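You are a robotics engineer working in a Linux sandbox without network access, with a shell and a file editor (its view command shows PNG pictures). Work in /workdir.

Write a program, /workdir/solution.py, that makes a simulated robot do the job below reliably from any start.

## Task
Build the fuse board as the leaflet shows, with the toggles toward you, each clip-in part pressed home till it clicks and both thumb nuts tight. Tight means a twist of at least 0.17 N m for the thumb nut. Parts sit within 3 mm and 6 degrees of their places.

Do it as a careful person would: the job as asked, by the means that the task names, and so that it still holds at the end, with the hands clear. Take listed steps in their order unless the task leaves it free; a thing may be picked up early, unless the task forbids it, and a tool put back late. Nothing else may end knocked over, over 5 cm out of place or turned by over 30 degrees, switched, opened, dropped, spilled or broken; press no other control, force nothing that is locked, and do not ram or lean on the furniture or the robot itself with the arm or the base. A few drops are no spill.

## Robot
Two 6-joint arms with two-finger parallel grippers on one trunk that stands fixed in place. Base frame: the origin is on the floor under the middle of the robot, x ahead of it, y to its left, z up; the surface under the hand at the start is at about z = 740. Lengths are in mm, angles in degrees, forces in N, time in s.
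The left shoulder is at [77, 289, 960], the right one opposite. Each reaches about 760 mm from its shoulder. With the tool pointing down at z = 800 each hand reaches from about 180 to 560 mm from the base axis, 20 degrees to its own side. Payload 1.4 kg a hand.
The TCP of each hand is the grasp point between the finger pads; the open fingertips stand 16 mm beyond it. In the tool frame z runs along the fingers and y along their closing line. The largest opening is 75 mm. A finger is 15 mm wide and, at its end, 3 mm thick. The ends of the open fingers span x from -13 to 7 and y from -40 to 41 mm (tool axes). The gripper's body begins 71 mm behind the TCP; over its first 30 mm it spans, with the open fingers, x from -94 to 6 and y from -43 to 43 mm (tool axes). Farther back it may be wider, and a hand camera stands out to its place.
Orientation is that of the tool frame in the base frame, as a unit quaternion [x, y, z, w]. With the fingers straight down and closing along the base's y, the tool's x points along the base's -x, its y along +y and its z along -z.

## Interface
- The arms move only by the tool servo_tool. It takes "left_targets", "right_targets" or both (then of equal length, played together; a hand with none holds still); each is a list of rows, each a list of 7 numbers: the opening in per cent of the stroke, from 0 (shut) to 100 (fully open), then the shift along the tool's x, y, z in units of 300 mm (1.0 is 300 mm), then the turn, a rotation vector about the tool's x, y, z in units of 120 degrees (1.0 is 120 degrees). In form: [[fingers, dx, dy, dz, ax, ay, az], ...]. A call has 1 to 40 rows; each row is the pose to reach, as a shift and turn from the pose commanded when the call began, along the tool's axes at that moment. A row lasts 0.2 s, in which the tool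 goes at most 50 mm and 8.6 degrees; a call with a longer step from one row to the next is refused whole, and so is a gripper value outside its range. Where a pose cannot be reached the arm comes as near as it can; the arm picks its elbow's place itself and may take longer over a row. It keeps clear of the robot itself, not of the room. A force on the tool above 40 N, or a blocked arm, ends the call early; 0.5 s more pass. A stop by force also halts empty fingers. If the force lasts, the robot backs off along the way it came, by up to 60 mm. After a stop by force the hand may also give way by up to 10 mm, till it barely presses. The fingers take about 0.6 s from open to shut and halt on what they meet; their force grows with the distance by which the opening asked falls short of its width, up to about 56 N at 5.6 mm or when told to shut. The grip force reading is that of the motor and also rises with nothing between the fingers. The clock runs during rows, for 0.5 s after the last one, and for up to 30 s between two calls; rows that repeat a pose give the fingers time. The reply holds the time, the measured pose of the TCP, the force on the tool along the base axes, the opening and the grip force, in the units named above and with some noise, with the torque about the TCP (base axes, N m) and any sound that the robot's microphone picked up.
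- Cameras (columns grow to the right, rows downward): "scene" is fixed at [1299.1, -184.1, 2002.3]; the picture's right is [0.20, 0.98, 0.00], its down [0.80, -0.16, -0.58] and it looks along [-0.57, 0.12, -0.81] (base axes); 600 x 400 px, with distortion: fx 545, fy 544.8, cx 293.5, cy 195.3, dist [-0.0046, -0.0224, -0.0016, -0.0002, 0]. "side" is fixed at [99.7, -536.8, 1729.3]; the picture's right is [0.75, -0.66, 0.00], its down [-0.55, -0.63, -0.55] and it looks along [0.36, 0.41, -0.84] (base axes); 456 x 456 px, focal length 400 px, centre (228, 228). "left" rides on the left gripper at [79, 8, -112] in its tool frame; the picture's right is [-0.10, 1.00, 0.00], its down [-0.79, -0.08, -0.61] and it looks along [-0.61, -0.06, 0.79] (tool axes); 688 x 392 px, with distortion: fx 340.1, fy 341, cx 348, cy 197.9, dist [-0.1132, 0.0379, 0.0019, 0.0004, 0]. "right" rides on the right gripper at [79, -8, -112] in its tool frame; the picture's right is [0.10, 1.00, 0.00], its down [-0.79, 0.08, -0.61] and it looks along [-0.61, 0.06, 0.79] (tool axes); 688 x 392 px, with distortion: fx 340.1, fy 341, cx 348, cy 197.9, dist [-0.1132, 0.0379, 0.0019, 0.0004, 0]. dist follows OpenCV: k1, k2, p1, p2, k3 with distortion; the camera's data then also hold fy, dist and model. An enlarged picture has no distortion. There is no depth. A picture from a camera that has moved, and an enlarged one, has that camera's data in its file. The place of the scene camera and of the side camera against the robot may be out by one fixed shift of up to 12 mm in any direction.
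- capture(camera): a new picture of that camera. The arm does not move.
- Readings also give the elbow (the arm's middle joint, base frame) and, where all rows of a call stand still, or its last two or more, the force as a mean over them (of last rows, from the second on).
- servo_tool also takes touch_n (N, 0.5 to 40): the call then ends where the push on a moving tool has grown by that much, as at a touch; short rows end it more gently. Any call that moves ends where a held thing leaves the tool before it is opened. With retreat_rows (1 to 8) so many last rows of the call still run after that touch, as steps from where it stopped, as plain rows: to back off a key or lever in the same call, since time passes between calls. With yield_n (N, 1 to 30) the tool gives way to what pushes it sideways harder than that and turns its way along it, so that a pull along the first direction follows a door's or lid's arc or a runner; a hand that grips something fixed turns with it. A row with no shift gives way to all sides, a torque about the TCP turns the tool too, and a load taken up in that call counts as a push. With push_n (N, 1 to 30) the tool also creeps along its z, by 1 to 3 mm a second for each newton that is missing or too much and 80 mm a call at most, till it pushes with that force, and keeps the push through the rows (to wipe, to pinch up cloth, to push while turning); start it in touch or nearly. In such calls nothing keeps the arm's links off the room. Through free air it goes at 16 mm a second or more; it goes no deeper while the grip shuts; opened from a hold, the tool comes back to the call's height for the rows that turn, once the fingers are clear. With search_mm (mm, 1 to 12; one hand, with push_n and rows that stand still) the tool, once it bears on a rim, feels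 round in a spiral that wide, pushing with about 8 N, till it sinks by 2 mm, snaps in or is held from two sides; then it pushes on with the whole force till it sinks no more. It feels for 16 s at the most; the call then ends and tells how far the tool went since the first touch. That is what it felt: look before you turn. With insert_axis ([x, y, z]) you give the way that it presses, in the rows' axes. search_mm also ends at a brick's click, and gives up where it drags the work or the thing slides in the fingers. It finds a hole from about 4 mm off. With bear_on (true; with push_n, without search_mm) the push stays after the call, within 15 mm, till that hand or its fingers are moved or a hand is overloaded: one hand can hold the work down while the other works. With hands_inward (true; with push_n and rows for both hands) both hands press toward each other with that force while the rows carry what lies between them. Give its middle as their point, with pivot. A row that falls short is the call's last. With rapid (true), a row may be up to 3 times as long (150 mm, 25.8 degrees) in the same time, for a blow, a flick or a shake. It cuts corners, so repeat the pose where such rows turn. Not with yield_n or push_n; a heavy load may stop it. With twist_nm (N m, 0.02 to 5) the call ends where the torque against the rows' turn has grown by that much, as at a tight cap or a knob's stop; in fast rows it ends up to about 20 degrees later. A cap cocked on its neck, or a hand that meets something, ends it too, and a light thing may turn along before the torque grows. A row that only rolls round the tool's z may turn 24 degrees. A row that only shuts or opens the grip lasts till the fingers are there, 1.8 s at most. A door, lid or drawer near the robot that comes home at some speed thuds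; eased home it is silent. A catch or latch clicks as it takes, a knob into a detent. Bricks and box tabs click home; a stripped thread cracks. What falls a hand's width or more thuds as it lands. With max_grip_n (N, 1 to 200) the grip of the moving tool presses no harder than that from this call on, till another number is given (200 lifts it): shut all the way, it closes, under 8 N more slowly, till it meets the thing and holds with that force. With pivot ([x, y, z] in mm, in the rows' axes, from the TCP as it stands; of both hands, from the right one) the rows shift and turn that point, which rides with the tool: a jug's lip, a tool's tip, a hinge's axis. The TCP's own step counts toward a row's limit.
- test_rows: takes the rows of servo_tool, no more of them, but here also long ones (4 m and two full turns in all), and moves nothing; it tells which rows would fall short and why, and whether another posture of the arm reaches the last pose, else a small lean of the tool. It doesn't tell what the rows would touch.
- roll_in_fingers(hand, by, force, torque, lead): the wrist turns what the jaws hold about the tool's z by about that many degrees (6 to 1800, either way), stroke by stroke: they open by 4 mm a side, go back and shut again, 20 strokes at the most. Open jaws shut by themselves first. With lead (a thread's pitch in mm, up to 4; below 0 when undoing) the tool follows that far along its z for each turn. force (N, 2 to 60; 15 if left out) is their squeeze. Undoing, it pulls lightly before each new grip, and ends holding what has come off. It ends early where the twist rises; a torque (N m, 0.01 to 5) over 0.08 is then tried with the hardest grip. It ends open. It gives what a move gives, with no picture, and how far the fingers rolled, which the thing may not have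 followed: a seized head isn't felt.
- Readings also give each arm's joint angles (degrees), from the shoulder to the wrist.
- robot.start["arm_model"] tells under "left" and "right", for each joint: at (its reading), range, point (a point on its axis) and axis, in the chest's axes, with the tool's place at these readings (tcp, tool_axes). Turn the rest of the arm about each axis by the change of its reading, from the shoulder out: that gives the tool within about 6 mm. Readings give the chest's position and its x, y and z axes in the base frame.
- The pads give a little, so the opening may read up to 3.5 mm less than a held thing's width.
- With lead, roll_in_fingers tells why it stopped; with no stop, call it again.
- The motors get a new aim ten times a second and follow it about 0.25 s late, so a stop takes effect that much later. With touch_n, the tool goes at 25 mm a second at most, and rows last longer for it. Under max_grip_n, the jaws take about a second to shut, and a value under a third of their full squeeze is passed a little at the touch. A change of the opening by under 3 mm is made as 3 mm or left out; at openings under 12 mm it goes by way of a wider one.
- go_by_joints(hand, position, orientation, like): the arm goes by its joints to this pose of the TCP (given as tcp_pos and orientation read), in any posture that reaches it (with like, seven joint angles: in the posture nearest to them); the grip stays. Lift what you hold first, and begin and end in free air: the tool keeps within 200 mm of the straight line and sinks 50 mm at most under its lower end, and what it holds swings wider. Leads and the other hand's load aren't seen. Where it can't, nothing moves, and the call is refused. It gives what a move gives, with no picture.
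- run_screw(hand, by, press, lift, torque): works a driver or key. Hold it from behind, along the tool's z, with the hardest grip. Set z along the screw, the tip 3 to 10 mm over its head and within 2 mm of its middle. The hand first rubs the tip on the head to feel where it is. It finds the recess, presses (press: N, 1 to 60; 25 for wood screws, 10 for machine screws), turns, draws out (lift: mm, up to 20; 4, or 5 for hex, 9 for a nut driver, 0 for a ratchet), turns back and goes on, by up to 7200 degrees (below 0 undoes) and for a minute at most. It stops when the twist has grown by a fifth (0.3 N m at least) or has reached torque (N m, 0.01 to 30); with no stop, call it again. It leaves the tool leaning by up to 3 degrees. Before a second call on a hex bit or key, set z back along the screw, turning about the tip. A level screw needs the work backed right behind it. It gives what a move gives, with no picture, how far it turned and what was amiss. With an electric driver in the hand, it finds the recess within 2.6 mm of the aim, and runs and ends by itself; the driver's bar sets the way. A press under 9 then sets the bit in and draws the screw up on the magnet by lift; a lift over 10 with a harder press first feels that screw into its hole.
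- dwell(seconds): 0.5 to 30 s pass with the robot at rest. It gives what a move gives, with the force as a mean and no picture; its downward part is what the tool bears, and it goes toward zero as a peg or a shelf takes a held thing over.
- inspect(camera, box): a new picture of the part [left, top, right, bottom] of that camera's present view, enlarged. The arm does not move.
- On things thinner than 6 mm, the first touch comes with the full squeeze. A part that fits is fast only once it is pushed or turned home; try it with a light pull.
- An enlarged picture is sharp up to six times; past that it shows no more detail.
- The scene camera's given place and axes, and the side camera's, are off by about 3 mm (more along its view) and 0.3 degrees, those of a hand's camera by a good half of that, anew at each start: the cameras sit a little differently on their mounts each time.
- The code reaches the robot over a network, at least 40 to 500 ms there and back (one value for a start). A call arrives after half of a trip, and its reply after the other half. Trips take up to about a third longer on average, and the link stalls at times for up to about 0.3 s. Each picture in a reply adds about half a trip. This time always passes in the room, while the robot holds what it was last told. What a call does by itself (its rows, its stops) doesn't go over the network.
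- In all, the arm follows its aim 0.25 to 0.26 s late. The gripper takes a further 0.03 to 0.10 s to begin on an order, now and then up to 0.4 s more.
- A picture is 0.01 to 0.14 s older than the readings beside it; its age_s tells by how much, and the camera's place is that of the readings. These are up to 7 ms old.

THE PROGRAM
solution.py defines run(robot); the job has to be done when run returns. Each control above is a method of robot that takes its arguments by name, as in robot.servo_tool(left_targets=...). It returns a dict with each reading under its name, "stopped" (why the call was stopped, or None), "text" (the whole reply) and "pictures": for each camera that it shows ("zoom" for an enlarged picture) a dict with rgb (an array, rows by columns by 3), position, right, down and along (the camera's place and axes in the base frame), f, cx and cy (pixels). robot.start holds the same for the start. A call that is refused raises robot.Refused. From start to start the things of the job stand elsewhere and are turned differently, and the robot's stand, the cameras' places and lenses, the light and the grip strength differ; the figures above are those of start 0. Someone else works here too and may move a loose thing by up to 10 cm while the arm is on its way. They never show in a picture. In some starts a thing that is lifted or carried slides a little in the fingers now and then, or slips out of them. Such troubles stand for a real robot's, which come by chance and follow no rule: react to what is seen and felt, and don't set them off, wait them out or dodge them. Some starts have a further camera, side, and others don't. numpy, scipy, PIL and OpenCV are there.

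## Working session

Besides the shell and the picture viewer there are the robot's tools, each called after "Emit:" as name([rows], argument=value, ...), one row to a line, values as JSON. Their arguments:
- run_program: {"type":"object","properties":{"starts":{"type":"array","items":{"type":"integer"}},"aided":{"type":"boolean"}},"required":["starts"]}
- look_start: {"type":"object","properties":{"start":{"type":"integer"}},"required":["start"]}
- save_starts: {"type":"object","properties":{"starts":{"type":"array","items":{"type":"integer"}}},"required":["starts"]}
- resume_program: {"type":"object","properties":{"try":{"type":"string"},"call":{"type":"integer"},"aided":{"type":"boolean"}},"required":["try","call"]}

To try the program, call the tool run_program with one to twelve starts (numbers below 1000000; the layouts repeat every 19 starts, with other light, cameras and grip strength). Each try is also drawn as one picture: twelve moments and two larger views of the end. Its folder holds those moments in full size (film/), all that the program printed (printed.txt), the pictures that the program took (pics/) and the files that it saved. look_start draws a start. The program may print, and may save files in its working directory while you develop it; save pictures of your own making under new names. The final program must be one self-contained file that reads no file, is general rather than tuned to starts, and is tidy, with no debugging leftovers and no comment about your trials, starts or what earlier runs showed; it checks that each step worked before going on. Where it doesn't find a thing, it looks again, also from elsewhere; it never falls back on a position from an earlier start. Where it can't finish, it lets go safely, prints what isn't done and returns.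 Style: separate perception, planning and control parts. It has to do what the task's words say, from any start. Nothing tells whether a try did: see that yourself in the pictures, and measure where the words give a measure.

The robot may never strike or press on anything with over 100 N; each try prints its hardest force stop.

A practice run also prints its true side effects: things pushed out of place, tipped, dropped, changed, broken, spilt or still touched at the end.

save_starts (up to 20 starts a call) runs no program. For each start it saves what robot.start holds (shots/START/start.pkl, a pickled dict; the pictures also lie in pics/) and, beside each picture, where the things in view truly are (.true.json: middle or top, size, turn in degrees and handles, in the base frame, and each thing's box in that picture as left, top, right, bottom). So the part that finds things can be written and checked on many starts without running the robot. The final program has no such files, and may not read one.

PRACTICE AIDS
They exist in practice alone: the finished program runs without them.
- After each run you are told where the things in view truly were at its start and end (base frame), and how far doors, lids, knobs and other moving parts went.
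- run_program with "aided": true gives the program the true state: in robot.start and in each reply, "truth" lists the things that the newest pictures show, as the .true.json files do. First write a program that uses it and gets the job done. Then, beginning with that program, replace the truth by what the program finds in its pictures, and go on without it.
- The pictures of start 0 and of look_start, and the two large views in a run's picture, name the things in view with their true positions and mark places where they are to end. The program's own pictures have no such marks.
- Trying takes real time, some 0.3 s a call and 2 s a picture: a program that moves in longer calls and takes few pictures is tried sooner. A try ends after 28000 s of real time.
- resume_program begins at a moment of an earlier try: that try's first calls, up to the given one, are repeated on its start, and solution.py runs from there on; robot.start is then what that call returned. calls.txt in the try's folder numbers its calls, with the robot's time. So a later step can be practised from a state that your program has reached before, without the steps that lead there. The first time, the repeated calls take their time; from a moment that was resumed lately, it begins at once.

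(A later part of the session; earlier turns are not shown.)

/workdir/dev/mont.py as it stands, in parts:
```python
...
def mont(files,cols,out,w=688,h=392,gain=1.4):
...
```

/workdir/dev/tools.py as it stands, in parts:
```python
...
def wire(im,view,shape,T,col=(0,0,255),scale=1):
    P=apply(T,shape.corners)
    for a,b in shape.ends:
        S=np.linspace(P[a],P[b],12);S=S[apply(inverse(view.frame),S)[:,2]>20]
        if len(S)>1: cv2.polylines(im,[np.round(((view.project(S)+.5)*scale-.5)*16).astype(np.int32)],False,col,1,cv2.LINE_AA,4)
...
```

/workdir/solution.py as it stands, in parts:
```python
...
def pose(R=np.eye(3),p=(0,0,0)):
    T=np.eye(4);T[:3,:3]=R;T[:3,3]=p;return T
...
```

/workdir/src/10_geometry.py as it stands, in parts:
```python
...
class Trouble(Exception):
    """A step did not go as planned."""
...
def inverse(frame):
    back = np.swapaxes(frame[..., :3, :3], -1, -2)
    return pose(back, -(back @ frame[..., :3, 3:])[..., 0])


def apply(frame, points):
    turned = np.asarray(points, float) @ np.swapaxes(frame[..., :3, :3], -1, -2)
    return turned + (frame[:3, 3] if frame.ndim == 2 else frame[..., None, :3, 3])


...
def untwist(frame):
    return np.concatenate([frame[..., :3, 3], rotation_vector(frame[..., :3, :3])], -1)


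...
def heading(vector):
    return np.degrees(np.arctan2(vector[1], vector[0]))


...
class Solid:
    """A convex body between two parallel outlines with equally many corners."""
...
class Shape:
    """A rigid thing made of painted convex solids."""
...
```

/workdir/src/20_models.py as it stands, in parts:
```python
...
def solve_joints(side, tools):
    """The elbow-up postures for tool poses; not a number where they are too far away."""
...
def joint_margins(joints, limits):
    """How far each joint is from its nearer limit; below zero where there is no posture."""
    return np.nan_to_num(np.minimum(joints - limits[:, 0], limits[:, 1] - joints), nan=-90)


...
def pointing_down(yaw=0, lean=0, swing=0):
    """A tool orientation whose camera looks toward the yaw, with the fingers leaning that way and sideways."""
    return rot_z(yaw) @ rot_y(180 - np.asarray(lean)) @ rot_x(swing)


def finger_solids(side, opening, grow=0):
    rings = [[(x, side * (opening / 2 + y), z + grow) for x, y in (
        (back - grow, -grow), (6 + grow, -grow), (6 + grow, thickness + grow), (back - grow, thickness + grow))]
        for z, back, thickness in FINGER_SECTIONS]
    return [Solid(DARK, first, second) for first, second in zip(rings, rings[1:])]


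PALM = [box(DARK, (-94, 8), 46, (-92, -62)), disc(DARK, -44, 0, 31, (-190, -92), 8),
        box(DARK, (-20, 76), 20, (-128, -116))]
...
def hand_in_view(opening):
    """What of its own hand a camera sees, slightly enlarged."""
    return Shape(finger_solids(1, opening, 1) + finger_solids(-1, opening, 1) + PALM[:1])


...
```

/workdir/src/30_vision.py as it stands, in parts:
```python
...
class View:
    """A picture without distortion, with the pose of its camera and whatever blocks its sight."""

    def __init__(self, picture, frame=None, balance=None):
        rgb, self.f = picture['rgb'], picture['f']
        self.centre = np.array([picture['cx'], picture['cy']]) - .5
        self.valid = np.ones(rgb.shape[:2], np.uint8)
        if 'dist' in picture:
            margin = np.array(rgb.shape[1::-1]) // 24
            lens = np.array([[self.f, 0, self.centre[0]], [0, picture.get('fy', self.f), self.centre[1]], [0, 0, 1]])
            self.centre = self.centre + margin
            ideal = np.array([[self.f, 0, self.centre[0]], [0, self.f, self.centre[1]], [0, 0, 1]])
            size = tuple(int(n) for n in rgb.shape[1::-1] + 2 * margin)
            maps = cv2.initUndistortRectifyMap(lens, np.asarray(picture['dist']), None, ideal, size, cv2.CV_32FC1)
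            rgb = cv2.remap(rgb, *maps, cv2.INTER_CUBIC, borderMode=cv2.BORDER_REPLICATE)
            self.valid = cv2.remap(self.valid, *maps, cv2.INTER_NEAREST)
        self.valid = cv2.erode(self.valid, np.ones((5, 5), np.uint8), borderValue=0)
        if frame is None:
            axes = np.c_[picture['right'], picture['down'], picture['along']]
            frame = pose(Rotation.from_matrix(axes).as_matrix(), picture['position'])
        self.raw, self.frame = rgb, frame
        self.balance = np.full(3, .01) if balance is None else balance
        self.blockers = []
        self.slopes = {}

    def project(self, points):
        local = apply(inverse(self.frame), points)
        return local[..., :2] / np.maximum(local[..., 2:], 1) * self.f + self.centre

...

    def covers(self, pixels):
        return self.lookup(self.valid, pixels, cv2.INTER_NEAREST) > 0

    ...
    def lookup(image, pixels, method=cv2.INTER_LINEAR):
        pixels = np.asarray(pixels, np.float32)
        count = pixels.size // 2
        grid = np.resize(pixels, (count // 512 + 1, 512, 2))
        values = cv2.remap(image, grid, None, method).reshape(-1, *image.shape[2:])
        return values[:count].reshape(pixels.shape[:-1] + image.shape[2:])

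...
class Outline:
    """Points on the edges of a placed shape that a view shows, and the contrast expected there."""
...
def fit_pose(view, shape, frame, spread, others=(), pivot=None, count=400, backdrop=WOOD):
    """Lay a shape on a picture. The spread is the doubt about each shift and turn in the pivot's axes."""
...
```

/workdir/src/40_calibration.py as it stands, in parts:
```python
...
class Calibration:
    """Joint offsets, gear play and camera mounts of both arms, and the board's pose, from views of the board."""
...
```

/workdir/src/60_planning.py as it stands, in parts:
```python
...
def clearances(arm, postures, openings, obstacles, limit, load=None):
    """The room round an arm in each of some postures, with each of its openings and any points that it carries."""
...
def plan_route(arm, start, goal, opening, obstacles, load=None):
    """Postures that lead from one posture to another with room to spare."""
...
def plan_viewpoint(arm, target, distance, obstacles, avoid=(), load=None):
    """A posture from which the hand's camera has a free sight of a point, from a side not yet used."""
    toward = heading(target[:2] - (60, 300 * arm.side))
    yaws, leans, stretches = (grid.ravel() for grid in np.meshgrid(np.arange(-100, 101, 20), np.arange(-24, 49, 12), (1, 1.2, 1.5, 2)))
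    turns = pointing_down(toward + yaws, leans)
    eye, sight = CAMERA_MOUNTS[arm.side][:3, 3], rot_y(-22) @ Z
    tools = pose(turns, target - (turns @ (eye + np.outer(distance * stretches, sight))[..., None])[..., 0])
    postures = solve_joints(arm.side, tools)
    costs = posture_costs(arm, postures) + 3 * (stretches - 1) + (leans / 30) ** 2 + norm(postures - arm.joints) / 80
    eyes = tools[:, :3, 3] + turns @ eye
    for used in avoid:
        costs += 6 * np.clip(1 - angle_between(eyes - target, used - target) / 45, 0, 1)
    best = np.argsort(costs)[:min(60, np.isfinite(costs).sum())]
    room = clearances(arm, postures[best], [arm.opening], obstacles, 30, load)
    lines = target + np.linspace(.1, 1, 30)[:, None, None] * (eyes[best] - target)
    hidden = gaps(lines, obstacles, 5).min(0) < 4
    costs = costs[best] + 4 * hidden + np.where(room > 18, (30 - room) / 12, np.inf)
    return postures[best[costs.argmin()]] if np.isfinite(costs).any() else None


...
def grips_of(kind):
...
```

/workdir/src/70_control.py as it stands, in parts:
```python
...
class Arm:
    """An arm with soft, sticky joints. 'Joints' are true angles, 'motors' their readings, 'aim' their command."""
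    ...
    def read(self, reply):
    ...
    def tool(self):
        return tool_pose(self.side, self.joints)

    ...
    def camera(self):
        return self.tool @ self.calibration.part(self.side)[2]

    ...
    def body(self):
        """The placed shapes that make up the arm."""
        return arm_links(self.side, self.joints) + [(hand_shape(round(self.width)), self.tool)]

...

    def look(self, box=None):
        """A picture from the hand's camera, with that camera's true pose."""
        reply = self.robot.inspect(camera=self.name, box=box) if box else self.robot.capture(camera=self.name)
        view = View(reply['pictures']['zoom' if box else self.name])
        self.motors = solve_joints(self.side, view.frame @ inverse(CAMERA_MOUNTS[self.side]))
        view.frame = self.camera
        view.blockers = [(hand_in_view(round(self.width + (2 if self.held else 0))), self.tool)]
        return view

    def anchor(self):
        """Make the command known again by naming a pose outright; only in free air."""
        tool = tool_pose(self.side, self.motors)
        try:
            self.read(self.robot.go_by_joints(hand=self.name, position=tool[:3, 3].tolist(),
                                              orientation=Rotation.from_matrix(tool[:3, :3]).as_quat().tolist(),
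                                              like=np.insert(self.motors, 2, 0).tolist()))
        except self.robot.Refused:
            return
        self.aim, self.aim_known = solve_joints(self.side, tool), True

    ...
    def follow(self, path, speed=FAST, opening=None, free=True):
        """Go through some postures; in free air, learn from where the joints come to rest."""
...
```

View /workdir/dev/scenes1.png

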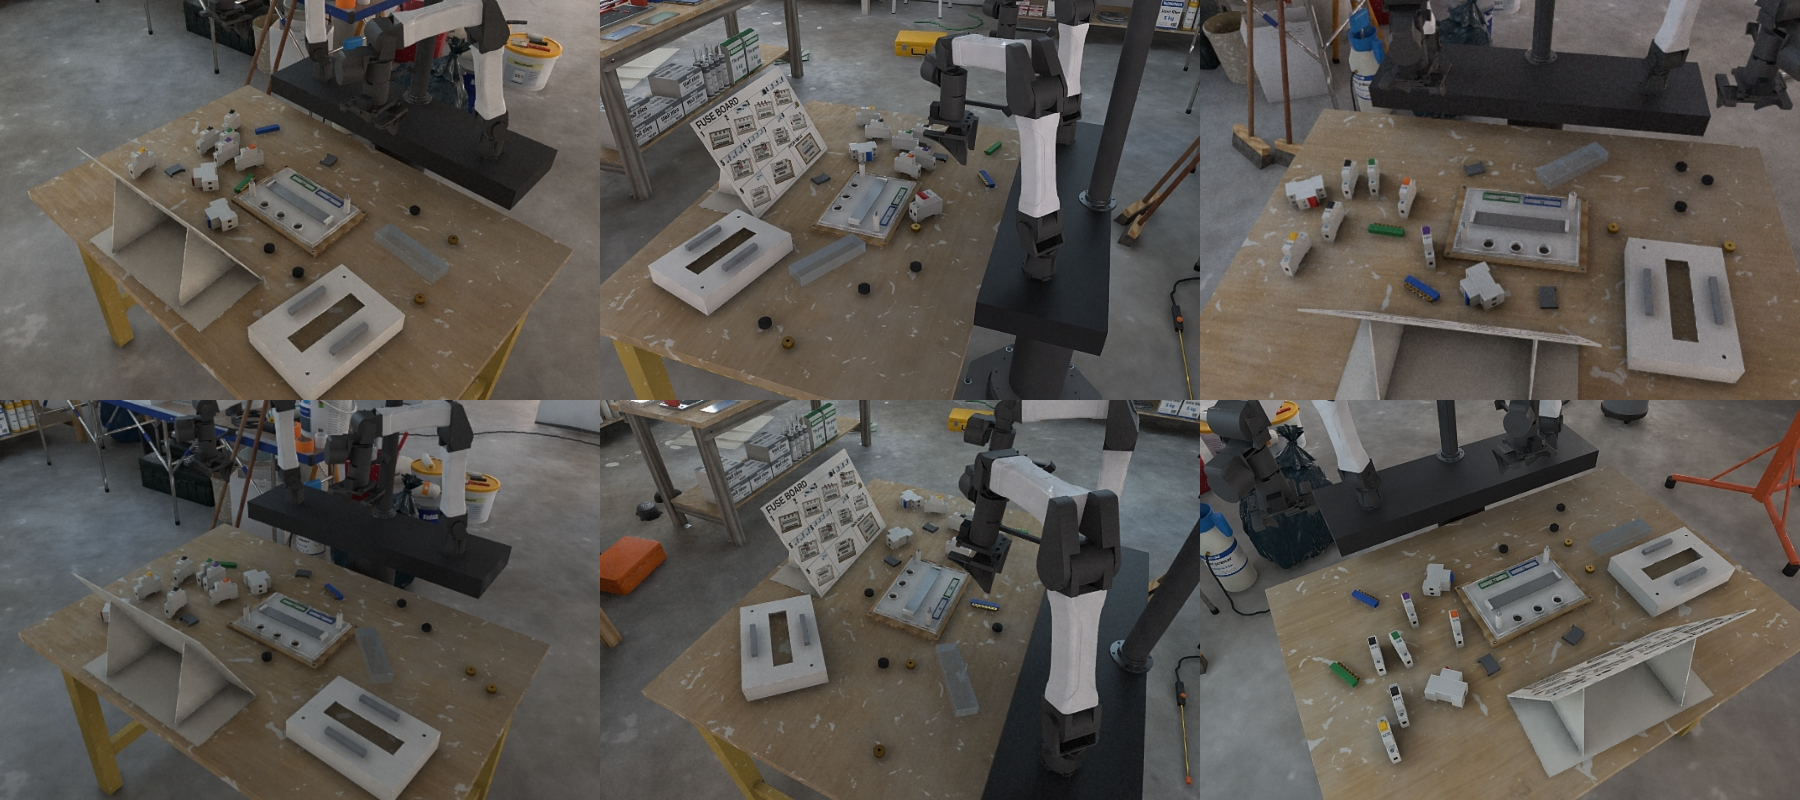

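```bash
cd /workdir; python3 - <<'E'
p='/workdir/src/30_vision.py';s=open(p).read()
s=s.replace('''    def covers(self, pixels):''','''    def box_round(self, points, closest=4):
        """The box of the picture that shows these points, enlarged so many times at most."""
        pixels = self.project(points) - self.margin
        middle, size = (pixels.max(0) + pixels.min(0)) / 2, np.ptp(pixels, axis=0)
        half = self.size / 2 * np.clip(np.max(size / self.size), 1 / closest, 1)
        middle = np.clip(middle, half, self.size - half)
        return [round(edge) for edge in (*(middle - half), *(middle + half))]

    def covers(self, pixels):''')
s=s.replace('''        if 'dist' in picture:
            margin = np.array(rgb.shape[1::-1]) // 24
''','''        self.size = np.array(rgb.shape[1::-1])
        self.margin = self.size // 24 * ('dist' in picture)
        if 'dist' in picture:
''').replace("self.centre + margin","self.centre + self.margin").replace("size = tuple(int(n) for n in rgb.shape[1::-1] + 2 * margin)","size = (self.size + 2 * self.margin).tolist()")
s=s.replace("def __init__(self, picture, frame=None, balance=None):","def __init__(self, picture):")
s=s.replace('''        if frame is None:
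            axes = np.c_[picture['right'], picture['down'], picture['along']]
            frame = pose(Rotation.from_matrix(axes).as_matrix(), picture['position'])
        self.raw, self.frame = rgb, frame
        self.balance = np.full(3, .01) if balance is None else balance
''','''        axes = np.c_[picture['right'], picture['down'], picture['along']]
        self.raw, self.frame = rgb, pose(Rotation.from_matrix(axes).as_matrix(), picture['position'])
        self.balance = np.full(3, .01)
''')
open(p,'w').write(s)

p='/workdir/src/70_control.py';s=open(p).read()
a=s.index("    def look(self, box=None):");b=s.index("    def anchor(self):")
s=s[:a]+'''    def sighted(self, view):
        """Give a picture of the hand's camera its true pose. Its own readings are the newest."""
        self.motors = solve_joints(self.side, view.frame @ inverse(CAMERA_MOUNTS[self.side]))
        view.frame = self.camera
        view.blockers = [(hand_in_view(round(self.width + (2 if self.held else 0))), self.tool)]

'''+s[b:]
open(p,'w').write(s)
E
cat > src/75_eyes.py <<'E'


# ======================================================================================
# Control: the cameras
# ======================================================================================

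WORK_AREA = np.array([(x, y, TABLE) for x in np.linspace(230, 800, 20) for y in np.linspace(-600, 600, 41)])


def cube_round(point, radius):
    return point + radius * np.vstack([np.eye(3), -np.eye(3)])


class Cameras:
    """Takes pictures and gives each its true pose, its colour balance and what of the robot hides its sight."""

    def __init__(self, robot, arms):
        self.robot, self.arms = robot, {arm.name: arm for arm in arms}
        self.wide = {name: View(picture) for name, picture in robot.start['pictures'].items()}
        self.fixed = [name for name in self.wide if name not in self.arms]
        self.corrections = {name: np.eye(4) for name in self.fixed}
        self.balances = {name: wood_balance(view, WORK_AREA) for name, view in self.wide.items()}

    def take(self, name, points=None, closest=4):
        """A picture, enlarged round some points if they are given."""
        wide, arm = self.wide[name], self.arms.get(name)
        if arm:
            wide.frame = arm.camera
        box = None if points is None else wide.box_round(points, closest)
        if box is None or box[2] - box[0] > .85 * wide.size[0]:
            view = View(self.robot.capture(camera=name)['pictures'][name])
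        else:
            view = View(self.robot.inspect(camera=name, box=box)['pictures']['zoom'])
        view.balance = self.balances[name]
        if arm:
            arm.sighted(view)
        else:
            view.frame = self.corrections[name] @ view.frame
        view.blockers += [thing for other in self.arms.values() if other is not arm for thing in other.body()]
        return view
E
cat > src/50_survey.py <<'E'


# ======================================================================================
# Perception: finding things
# ======================================================================================

def wood_balance(view, points):
    """The gains that give the table top, which fills most of the picture at these points, its usual colour."""
    pixels = view.project(points)
    colours = view.lookup(view.raw, pixels[view.covers(pixels)]).astype(float) + 1
    warmth = colours[:, 0] / colours[:, 2]
    return PALETTE[WOOD] / np.median(colours[warmth >= np.median(warmth)], 0)


def find_board(view):
    """The best fit of the board anywhere in front of the robot."""
    fits = [fit_pose(view, BOARD, pose(rot_z(-90), (x, y, TABLE)), (18, 18, 1, .1, .1, 4), count=200)
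            for x in (440, 480, 520) for y in range(-180, 181, 45)]
    best = max(fits, key=lambda fit: fit.score)
    return fit_pose(view, BOARD, best.frame, (4, 4, 4, .5, .5, 1))
E
cat > src/80_job.py <<'E'


# ======================================================================================
# The job
# ======================================================================================

@dataclass(eq=False)
class Part:
    kind: Kind
    frame: np.ndarray
    seated: bool = False

    @property
    def middle(self):
        return apply(self.frame, self.kind.shape.middle)


class Job:
    def __init__(self, robot):
        self.calibration = Calibration(pose(rot_z(-90), (480, 0, TABLE)))
        self.arms = [Arm(robot, name, self.calibration) for name in SIDES]
        self.cameras = Cameras(robot, self.arms)
        self.leaflet = pose(rot_z(-90), (620, 0, TABLE))
        self.parts = []

    @property
    def board(self):
        return self.calibration.board

    def other(self, arm):
        return self.arms[arm is self.arms[0]]

    def obstacles(self, without=None):
        return ([(BOARD_HULL, self.board), (LEAFLET_HULL, self.leaflet), (TRUNK, np.eye(4))]
                + [(part.kind.hull, part.frame) for part in self.parts if part is not without])

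    def scenery(self, without=None):
        return [(BOARD, self.board), (LEAFLET, self.leaflet)] + [(part.kind.shape, part.frame) for part in self.parts if part is not without]

    def travel(self, arm, posture, opening=None):
        part, grip = arm.held or (None, None)
        load = part and apply(inverse(grip), part.kind.skin)
        obstacles = self.obstacles(part) + self.other(arm).body()
        arm.follow(plan_route(arm, arm.joints, posture, max(arm.width, opening or 0), obstacles, load), opening=opening)

    def park(self, arm):
        if np.abs(arm.joints - arm.home).max() > 8:
            self.travel(arm, arm.home)

    def sight_board(self, arm, view, doubt):
        """Fit the board in a hand's picture and let that improve the calibration."""
        fit = fit_pose(view, BOARD, self.board, doubt * np.array([9, 9, 9, 2.5, 2.5, 2.5]), pivot=view.frame)
        fit = fit_pose(view, BOARD, fit.frame, (3, 3, 3, 1, 1, 1), pivot=fit.frame, count=600)
        if fit.score > .4 and fit.points > 150:
            self.calibration.add(arm.side, arm.motors, arm.slack, view.frame, fit)
            return True
        return False

    def calibrate(self):
        for arm in self.arms:
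            arm.anchor()
            self.park(arm)
        view = self.cameras.take('scene', cube_round(np.array([480, 0, TABLE]), 330))
        fit = find_board(view)
        self.calibration.first_board = pose(rot_z(heading(fit.frame[:3, 0])), (*fit.frame[:2, 3], TABLE))
        for arm in self.arms:
            eyes, seen = [], 0
            while seen < 6 and len(eyes) < 10:
                target = self.board[:3, 3] + 20 * Z
                self.travel(arm, plan_viewpoint(arm, target, max(220, 340 - 30 * seen), self.obstacles(), eyes))
                view = self.cameras.take(arm.name)
                eyes.append(view.frame[:3, 3])
                seen += self.sight_board(arm, view, max(.25, 1 / (1 + seen)))
            self.park(arm)
        for name in self.cameras.fixed:
            view = self.cameras.take(name, apply(self.board, BOARD.corners))
            fit = fit_pose(view, BOARD, self.board, (8, 8, 8, .3, .3, .3), pivot=self.board)
            self.cameras.corrections[name] = self.board @ inverse(fit.frame)
E
cat > dev/hooks.py <<'E'


# ---------------- development hooks ----------------
import pickle,time,sys,traceback
np.set_printoptions(precision=1,suppress=True,linewidth=220)
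LOG=[];STATE={'n':0,'truth':{}}
def dump(view):
    return dict(png=cv2.imencode('.png',view.raw)[1],f=view.f,centre=view.centre,valid=cv2.imencode('.png',view.valid)[1],frame=view.frame,balance=view.balance,size=view.size,margin=view.margin,
                blockers=[([(s.paint,s.corners) for s in sh.solids],fr) for sh,fr in view.blockers],name=getattr(view,'name',''))
def overlay(view,things,tag):
    im=np.clip(view.raw[...,::-1]*view.balance[::-1]*115,0,255).astype('u1')
    for (shape,frame),col in zip(things,[(0,0,255),(0,255,0),(255,0,255)]*9):
        try: o=Outline(view,shape,frame)
        except Exception: continue
        for p in o.pixels: cv2.circle(im,tuple(np.round(p*16).astype(int)),10,col,-1,cv2.LINE_AA,4)
    STATE['n']+=1;cv2.putText(im,tag,(4,im.shape[0]-6),0,.5,(0,255,255),1);cv2.imwrite('v%03d.jpg'%STATE['n'],im);return STATE['n']
def wrap(cls,name,after=None,before=None):
    old=getattr(cls,name) if not isinstance(cls,dict) else cls[name]
    def new(*a,**k):
        if before: before(*a,**k)
        r=old(*a,**k)
        if after: after(r,*a,**k)
        return r
    if isinstance(cls,dict): cls[name]=new
    else: setattr(cls,name,new)
def _take(v,self,name,*a,**k): v.name=name
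wrap(Cameras,'take',_take)
def save(): pickle.dump(LOG,open('log.pkl','wb'))
E
cat > dev/exp7.py <<'E'
def _add(r,self,side,motors,slack,camera,fit):
    print('sight',side,'%.2f'%fit.score,fit.points,'miss',untwist(inverse(PRE[0])@fit.frame),'q',motors.round(0));LOG.append(('sight',side,motors,slack,camera,fit.frame,fit.information,fit.score))
PRE=[0]
def _pre(self,*a): PRE[0]=self.board
wrap(Calibration,'add',_add,_pre)
def _sb(r,self,arm,view,doubt):
    LOG.append(('calview',dump(view),r,arm.motors))
    if not r: print('no sight',overlay(view,[(BOARD,self.board)],'fail'))
wrap(Job,'sight_board',_sb)
def _fol(r,self,path,*a,**k): print('   follow',self.name,'miss',np.round(self.joints-path[-1],2).tolist(),'t',self.reply['time_s'])
wrap(Arm,'follow',_fol)
def _fb(r,view): print('board',r.score,r.frame[:3,3])
wrap(globals(),'find_board',_fb)
def run(robot):
    J=Job(robot);truth={}
    try:
        J.calibrate()
        print('board',J.board[:3,3],heading(J.board[:3,0]),[untwist(c) for c in J.cameras.corrections.values()]);print(J.calibration.values)
        LOG.append(('board',J.board,J.calibration.values))
        for name in J.cameras.fixed:
            for x in (370,660):
                for y in (-400,0,400):
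                    LOG.append(('survey',dump(J.cameras.take(name,np.array([(x+a,y+b,740+c) for a in (-170,170) for b in (-230,230) for c in (0,70)]),6))))
        for arm in J.arms:
            for az,out,z,yaw,lean in ((25,250,1040,0,8),(-5,260,1080,0,14),(-35,280,1080,0,14),(-10,330,960,70,-10),(10,330,960,-70,-10),(-20,400,1030,30,14)):
                p=np.r_[(60,300*arm.side)+out*np.array([np.cos(np.radians(az)),arm.side*np.sin(np.radians(az))]),z]
                q=solve_joints(arm.side,pose(pointing_down((az+yaw)*arm.side,lean),p))
                if joint_margins(q,arm.limits).min()<1: print('skip',az,q);continue
                J.travel(arm,q);LOG.append(('survey',dump(J.cameras.take(arm.name))))
            J.park(arm)
    finally: save()
E
cat > dev/build.sh <<'E'
#!/bin/bash
# build.sh [extra files]: solution.py = src/*.py + extras
cd /workdir; cat src/*.py "$@" > solution.py; python3 -m py_compile solution.py && wc -l solution.py
E
chmod +x dev/build.sh; dev/build.sh dev/hooks.py dev/exp7.py; df -h /workdir | tail -1
cat > /tmp/t.py <<'E'
exec(open('/workdir/dev/tools.py').read())
for az,out,z,yaw,lean in ((25,250,1040,0,8),(-5,260,1080,0,14),(-35,280,1080,0,14),(-10,330,960,70,-10),(10,330,960,-70,-10),(-20,400,1030,30,14)):
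    p=np.r_[(60,300)+out*np.array([np.cos(np.radians(az)),np.sin(np.radians(az))]),z]
    print(solve_joints(1,pose(pointing_down((az+yaw),lean),p)))
for k in (RED_SWITCH,GREEN_BREAKER,END_STOP,BLUE_BAR,GROMMET,NUT,HOOD,COVER):
    t=time.time();g=grips_of(k);print(k.name,len(g.costs),np.percentile(g.costs,[0,10,50,90]),time.time()-t)
E
python3 /tmp/t.py
```

```text
1422 solution.py
/dev/vda        252G  1.8G   80G   3% /
[-25.    -1.05  91.02  82.03  90.     0.  ]
[ 5.   -1.53 81.96 85.57 90.   -0.  ]
[35.    2.83 77.54 85.63 90.   -0.  ]
[-0.83 21.34 86.08 77.75 81.42 58.78]
[  0.83  21.34  86.08  77.75  98.58 -58.78]
[19.82 29.14 55.23 83.43 96.91 29.08]
red main switch 11715 [0.17 0.31 0.96 2.75] 1.048685073852539
green breaker 12072 [0.17 0.31 1.   2.66] 1.009946584701538
end stop 8225 [0.15 0.31 0.7  1.6 ] 0.4622535705566406
blue terminal bar 7628 [0.23 0.35 0.77 1.87] 0.3131089210510254
grommet 1440 [0.92 1.04 1.07 1.46] 0.05898880958557129
thumb nut 2016 [0.72 0.82 0.84 1.36] 0.08155679702758789
hood 852 [1.29 1.59 2.08 3.44] 0.5074739456176758
clear cover 3216 [0.14 0.27 0.68 1.77] 0.19873476028442383
```

Emit:
run_program(starts=[0], aided=true)

```text
start 0: the program crashed; ended at 22 s after 13 calls; force stops 0; side effects: none; picture: runs/010_start0/film.png
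truly, at the start (base frame, mm): fuse board hood middle [681.0, 383.0, 772.0], turned -62.0 degrees; red toggle main switch middle [704.0, -395.0, 758.0], turned 148.0 degrees; blue toggle safety switch middle [370.0, -521.0, 758.0], turned -96.0 degrees; green toggle breaker middle [506.0, -345.0, 776.0], turned -84.0 degrees; orange toggle breaker middle [446.0, -208.0, 776.0], turned -77.0 degrees; black toggle breaker middle [481.0, -397.0, 776.0], turned -81.0 degrees; black toggle breaker middle [588.0, -390.0, 776.0], turned -90.0 degrees; purple toggle breaker middle [438.0, -269.0, 776.0], turned -67.0 degrees; yellow toggle breaker middle [462.0, -446.0, 776.0], turned -97.0 degrees; end stop middle [600.0, -248.0, 745.0], turned -64.0 degrees; end stop middle [532.0, -199.0, 745.0], turned 172.0 degrees; blue terminal bar middle [273.0, -298.0, 747.0], turned -94.0 degrees; green terminal bar middle [338.0, -160.0, 747.0], turned -74.0 degrees; cable grommet middle [292.0, 272.0, 752.0], turned 15.0 degrees; cable grommet middle [250.0, 376.0, 752.0], turned 55.0 degrees; cable grommet middle [357.0, 4.0, 752.0], turned 35.0 degrees
truly, at the end (base frame, mm): fuse board hood middle [681.0, 383.0, 772.0], turned -62.0 degrees; red toggle main switch middle [704.0, -395.0, 758.0], turned 148.0 degrees; blue toggle safety switch middle [370.0, -521.0, 758.0], turned -96.0 degrees; green toggle breaker middle [506.0, -345.0, 776.0], turned -84.0 degrees; orange toggle breaker middle [446.0, -208.0, 776.0], turned -77.0 degrees; black toggle breaker middle [481.0, -397.0, 776.0], turned -81.0 degrees; black toggle breaker middle [588.0, -390.0, 776.0], turned -90.0 degrees; purple toggle breaker middle [438.0, -269.0, 776.0], turned -67.0 degrees; yellow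 toggle breaker middle [462.0, -446.0, 776.0], turned -97.0 degrees; end stop middle [600.0, -248.0, 745.0], turned -64.0 degrees; end stop middle [532.0, -199.0, 745.0], turned 172.0 degrees; blue terminal bar middle [273.0, -298.0, 747.0], turned -94.0 degrees; green terminal bar middle [338.0, -160.0, 747.0], turned -74.0 degrees; cable grommet middle [292.0, 272.0, 752.0], turned 15.0 degrees; cable grommet middle [250.0, 376.0, 752.0], turned 55.0 degrees; cable grommet middle [357.0, 4.0, 752.0], turned 35.0 degrees
   follow left miss [0.13, 0.17, 0.01, 0.19, 0.47, 0.14] t 5.2
   follow right miss [0.0, -0.23, 0.27, -0.08, 0.15, 0.11] t 8.5
board 0.6028306361693319 [481.9  -5.  742.7]
   follow left miss [-0.06, -0.29, -0.02, -0.01, -0.33, 0.24] t 14.5
sight 1 0.59 811 miss [ 3.2  3.5  3.2 -0.2 -1.7 -0. ] q [ 37.   3. 103.  49.  90.   2.]
   follow left miss [-0.04, 0.09, -0.19, 0.13, -0.15, -0.07] t 17.6
sight 1 0.59 791 miss [ 1.3  1.2 -1.7 -0.1  0.1 -0. ] q [ 19.  -0. 124.  25.  68. -30.]
   follow left miss [0.15, 0.02, 0.01, 0.21, -0.37, -0.26] t 21.8
sight 1 0.62 854 miss [ 0.7  0.6 -0.3 -0.  -0.4 -0.1] q [ 50.   9. 119.  21. 108.  29.]
Traceback (most recent call last):
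  File "solution.py", line 1408, in run
    J.calibrate()
    ~~~~~~~~~~~^^
  File "solution.py", line 1355, in calibrate
    self.travel(arm, plan_viewpoint(arm, target, max(220, 340 - 30 * seen), self.obstacles(), eyes))
    ~~~~~~~~~~~^^^^^^^^^^^^^^^^^^^^^^^^^^^^^^^^^^^^^^^^^^^^^^^^^^^^^^^^^^^^^^^^^^^^^^^^^^^^^^^^^^^^^
  File "solution.py", line 1329, in travel
    arm.follow(plan_route(arm, arm.joints, posture, max(arm.width, opening or 0), obstacles, load), opening=opening)
               ~~~~~~~~~~^^^^^^^^^^^^^^^^^^^^^^^^^^^^^^^^^^^^^^^^^^^^^^^^^^^^^^^^^^^^^^^^^^^^^^^^^
  File "solution.py", line 829, in plan_route
    ends = clearances(arm, np.array([start, goal]), [opening], obstacles, ROUTE_ROOM, load)
                           ~~~~~~~~^^^^^^^^^^^^^^^
ValueError: setting an array element with a sequence. The requested array has an inhomogeneous shape after 1 dimensions. The detected shape was (2,) + inhomogeneous part.
```

```bash
cd /workdir; python3 - <<'E'
p='/workdir/src/60_planning.py';s=open(p).read()
s=s.replace("best = np.argsort(costs)[:min(60, np.isfinite(costs).sum())]\n    room = clearances(arm, postures[best], [arm.opening], obstacles, 30, load)","best = np.isfinite(costs)\n    room = clearances(arm, postures[best], [arm.opening], obstacles, 30, load)")
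s=s.replace('''    return postures[best[costs.argmin()]] if np.isfinite(costs).any() else None
''','''    if not np.isfinite(costs).any():
        raise Trouble(f'the {arm.name} camera has no viewpoint')
    return postures[best][costs.argmin()]
''')
s=s.replace("(1, 1.2, 1.5, 2)))","(1, 1.2, 1.5, 1.9, 2.4)))")
open(p,'w').write(s)
E
cat > /tmp/t.py <<'E'
exec(open('/workdir/dev/tools.py').read())
st=pickle.load(open(f'shots/0/start.pkl','rb'))
J=Job(type('R',(),{'start':st}));arm=J.arms[0];eyes=[]
for k in range(6):
    t=time.time();q=plan_viewpoint(arm,np.array([482,-5,760.]),max(220,340-30*k),J.obstacles(),eyes);arm.motors=q;eyes.append(arm.camera[:3,3]);print(q,eyes[-1],arm.tool[:3,3],time.time()-t)
E
python3 /tmp/t.py
```

```text
[ 37.27   3.37 103.3   49.33  90.58   1.29] [ 244.13  166.92 1043.42] [334.92  91.61 973.3 ] 0.011299371719360352
[ 20.66   0.17 123.75  25.38  70.2  -29.71] [304.94 256.1  957.13] [371.24 144.35 913.01] 0.013547182083129883
[ 50.22   8.95 118.91  21.19 109.38  28.95] [207.9   72.86 938.05] [330.52  29.87 893.93] 0.01488041877746582
[ -3.13  11.18  96.61  64.32  54.76 -76.48] [ 383.58  385.61 1011.71] [407.66 257.92 967.59] 0.01617884635925293
[ 49.55   8.1   96.09  55.48 103.04  31.35] [ 192.76   77.16 1050.37] [303.83  37.45 980.25] 0.020323514938354492
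[  4.76  13.3  101.23  52.23  56.21 -67.06] [395.39 338.74 981.51] [419.47 211.05 937.39] 0.021137475967407227
```

Emit:
run_program(starts=[1], aided=true)

```text
start 1: the program ran to its end; ended at 158 s after 82 calls; force stops 0; side effects: none; picture: runs/011_start1/film.png
truly, at the start (base frame, mm): fuse board hood middle [686.0, 352.0, 772.0], turned -112.0 degrees; red toggle main switch middle [397.0, -534.0, 758.0], turned 87.0 degrees; blue toggle safety switch middle [514.0, -577.0, 758.0], turned -135.0 degrees; green toggle breaker middle [477.0, -399.0, 776.0], turned -72.0 degrees; orange toggle breaker middle [572.0, -317.0, 776.0], turned -119.0 degrees; black toggle breaker middle [426.0, -461.0, 776.0], turned -100.0 degrees; black toggle breaker middle [610.0, -412.0, 776.0], turned -111.0 degrees; purple toggle breaker middle [440.0, -245.0, 776.0], turned -107.0 degrees; yellow toggle breaker middle [632.0, -518.0, 776.0], turned -55.0 degrees; end stop middle [636.0, -240.0, 745.0], turned -54.0 degrees; end stop middle [622.0, -26.0, 745.0], turned 179.0 degrees; blue terminal bar middle [299.0, -307.0, 747.0], turned -153.0 degrees; green terminal bar middle [379.0, -340.0, 747.0], turned -96.0 degrees; cable grommet middle [338.0, 10.0, 752.0], turned -111.0 degrees; cable grommet middle [525.0, 131.0, 752.0], turned -124.0 degrees; cable grommet middle [306.0, 328.0, 752.0], turned 102.0 degrees
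truly, at the end (base frame, mm): fuse board hood middle [686.0, 352.0, 772.0], turned -112.0 degrees; red toggle main switch middle [397.0, -534.0, 758.0], turned 87.0 degrees; blue toggle safety switch middle [514.0, -577.0, 758.0], turned -135.0 degrees; green toggle breaker middle [477.0, -399.0, 776.0], turned -72.0 degrees; orange toggle breaker middle [572.0, -317.0, 776.0], turned -119.0 degrees; black toggle breaker middle [426.0, -461.0, 776.0], turned -100.0 degrees; black toggle breaker middle [610.0, -412.0, 776.0], turned -111.0 degrees; purple toggle breaker middle [440.0, -245.0, 776.0], turned -107.0 degrees; yellow toggle breaker middle [632.0, -518.0, 776.0], turned -55.0 degrees; end stop middle [636.0, -240.0, 745.0], turned -54.0 degrees; end stop middle [622.0, -26.0, 745.0], turned 179.0 degrees; blue terminal bar middle [299.0, -307.0, 747.0], turned -153.0 degrees; green terminal bar middle [379.0, -340.0, 747.0], turned -96.0 degrees; cable grommet middle [338.0, 10.0, 752.0], turned -111.0 degrees; cable grommet middle [525.0, 131.0, 752.0], turned -124.0 degrees; cable grommet middle [306.0, 328.0, 752.0], turned 102.0 degrees
 1 0.53 839 miss [-1.6 -1.7 -3.2  0.1  0.2  0. ] q [ -3.  14.  86.  72.  55. -81.]
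   follow left miss [0.11, 0.13, -0.18, 0.12, 0.09, 0.18] t 41.9
   follow right miss [-0.17, 0.4, -0.23, 0.39, 0.2, 0.28] t 46.3
sight -1 0.60 760 miss [-23.6  18.3  20.5   3.4   4.3  -0.2] q [ 33.   8. 109.  39.  91.   2.]
   follow right miss [0.36, -0.32, 0.48, -0.45, -0.22, -0.16] t 51.0
sight -1 0.57 638 miss [ 3.3 -2.  -1.2  0.1 -0.   0.1] q [  3.   8. 112.  39.  55. -63.]
   follow right miss [0.13, 0.0, -0.08, -0.1, -0.07, 0.13] t 56.2
sight -1 0.60 772 miss [-0.6  1.2  1.8  0.2  0.4 -0. ] q [ 43.  11. 123.   9. 107.  27.]
   follow right miss [-0.03, -0.13, 0.04, -0.45, -0.21, -0.26] t 60.1
sight -1 0.54 889 miss [ 0.3 -0.8  0.6 -0.3  0.  -0.2] q [ 61.  11. 108.  41. 122.  66.]
   follow right miss [-0.12, 0.1, -0.13, 0.56, 0.26, 0.03] t 65.4
sight -1 0.54 744 miss [-0.   0.  -0.   0.2  0.2  0. ] q [ 18.  10. 141. -19.  65. -22.]
   follow right miss [0.1, 0.26, -0.07, -1.25, 0.08, 0.05] t 70.3
sight -1 0.61 695 miss [-0.3 -0.1 -0.7 -0.   0.2  0.3] q [  9.  10.  92.  60.  68. -59.]
   follow right miss [0.02, -0.1, 0.12, 0.71, 0.13, 0.25] t 75.7
board [470.9 -53.2 739.5] -90.38843252074807 [array([-9.4,  1.4,  6.6, -0.3,  0. , -0.4]), array([-10.5,  -5.3,  -2.1,  -0.1,   0. ,  -0.1])]
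[ -0.4   0.5   0.3   3.   -1.6  -0.9  -0.   -0.   -0.   -0.   -0.    0.    1.3   0.   -0.2  -0.1   0.4   0.2  -0.1   1.   -0.2   4.2   1.2  -0.7   0.   -0.    0.    0.   -0.    0.   -1.5  -0.2  -0.2   0.1  -0.2  -0.1
  -0.  -10.5  -0.5  -0.1  -0.   -0.4]
   follow left miss [0.1, -0.34, -0.11, 0.29, -0.03, -0.28] t 81.8
   follow left miss [-0.24, -0.3, 0.1, -0.16, -0.51, 0.52] t 85.0
   follow left miss [0.2, 0.27, -0.06, 0.07, 0.12, 0.07] t 88.1
   follow left miss [-0.18, -0.33, -0.18, 0.09, -0.18, -0.26] t 93.1
   follow left miss [0.01, -0.01, 0.25, -0.5, -0.13, -0.15] t 100.2
   follow left miss [0.01, 0.0, 0.66, 0.18, -0.15, 0.08] t 110.3
   follow left miss [0.28, 0.31, -0.29, 0.16, 0.35, 0.05] t 118.6
   follow right miss [-0.06, -0.63, 0.19, 0.19, -0.22, -0.33] t 120.8
   follow right miss [-0.02, 0.42, -0.26, 0.16, -0.08, 1.08] t 124.1
   follow right miss [-0.03, 0.45, -0.49, 0.26, 0.03, 0.05] t 127.2
   follow right miss [-0.21, -0.12, -0.27, 0.21, -0.19, -0.41] t 132.2
   follow right miss [0.13, -0.43, 0.64, -0.07, 0.15, 0.13] t 139.3
   follow right miss [0.21, -0.44, 0.51, -0.22, -0.23, -0.04] t 149.2
   follow right miss [0.19, 0.23, -0.09, 0.26, 0.27, 0.23] t 157.6
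```

```bash
cd /workdir; cat >> dev/tools.py <<'E'
def undump(d):
    v=View.__new__(View);v.raw=cv2.imdecode(d['png'],1);v.valid=cv2.imdecode(d['valid'],0);v.slopes={}
    for k in ('f','centre','frame','balance','size','margin','name'): setattr(v,k,d[k])
    v.blockers=[(Shape([Solid(p,*np.split(c,2)) for p,c in sh]),fr) for sh,fr in d['blockers']];return v
def bgr(v,g=115): return np.clip(v.raw[...,::-1]*v.balance[::-1]*g,0,255).astype('u1')
def truth(s):
    T={}
    for f in glob.glob(f'/workdir/shots/{s%19}/pics/*.true.json'):
        for t in json.load(open(f))['things']: T[(t['name'],*t['centre'])]=t
    return list(T.values())
E
cat > /tmp/t.py <<'E'
exec(open('/workdir/dev/tools.py').read())
L=pickle.load(open('runs/011_start1/log.pkl','rb'))
V=[undump(e[1]) for e in L if e[0]=='survey']
ims=[]
for v in V:
    im=bgr(v)
    for sh,fr in v.blockers: wire(im,v,sh,fr)
    ims.append(im)
mont(ims[:6]+ims[8:10]+ims[12:],4,'dev/a.png',500,300,1)
E
python3 /tmp/t.py
```

```text
(no output)
```

View /workdir/dev/a.png

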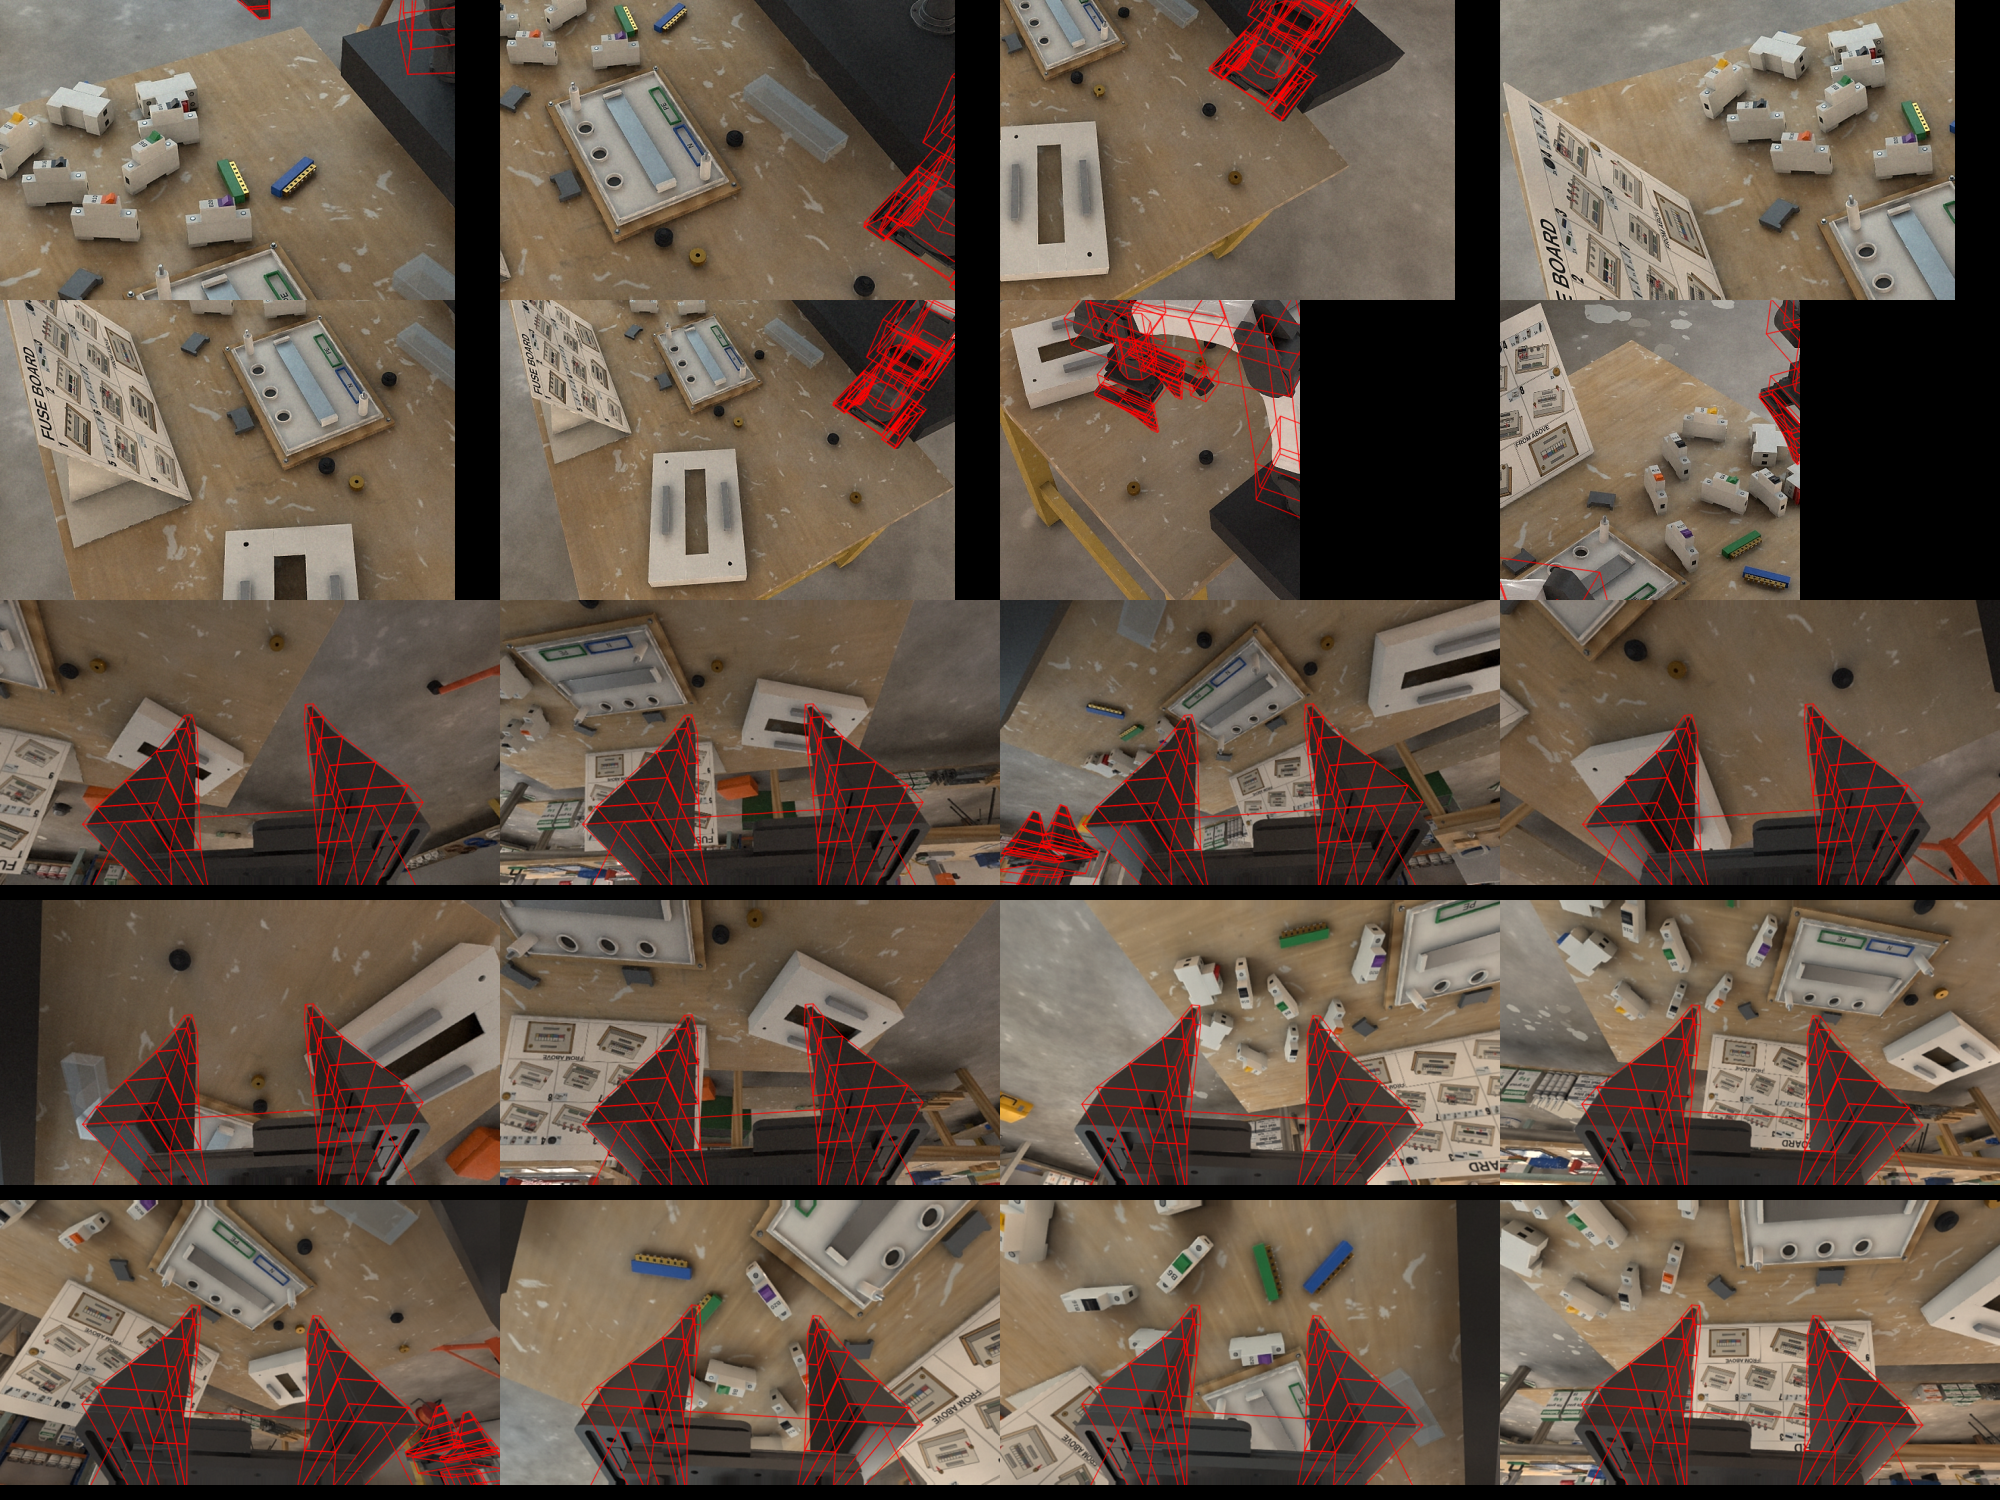

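```bash
cd /workdir; python3 - <<'E'
p='/workdir/dev/hooks.py';s=open(p).read()
s=s.replace("LOG=[];","_DBG=open('dbg.txt','w',buffering=1)\ndef dbg(*a): print(*a,file=_DBG)\nLOG=[];")
open(p,'w').write(s)
p='/workdir/dev/exp7.py';s=open(p).read()
s=s.replace("print(","dbg(")
open(p,'w').write(s)
p='/workdir/src/20_models.py';s=open(p).read()
s=s.replace("finger_solids(-1, opening, 1) + PALM[:1])","finger_solids(-1, opening, 1) + [box(DARK, (-94, 14), 62, (-92, -58))])")
open(p,'w').write(s)
E
dev/build.sh dev/hooks.py dev/exp7.py
```

```text
1426 solution.py
```

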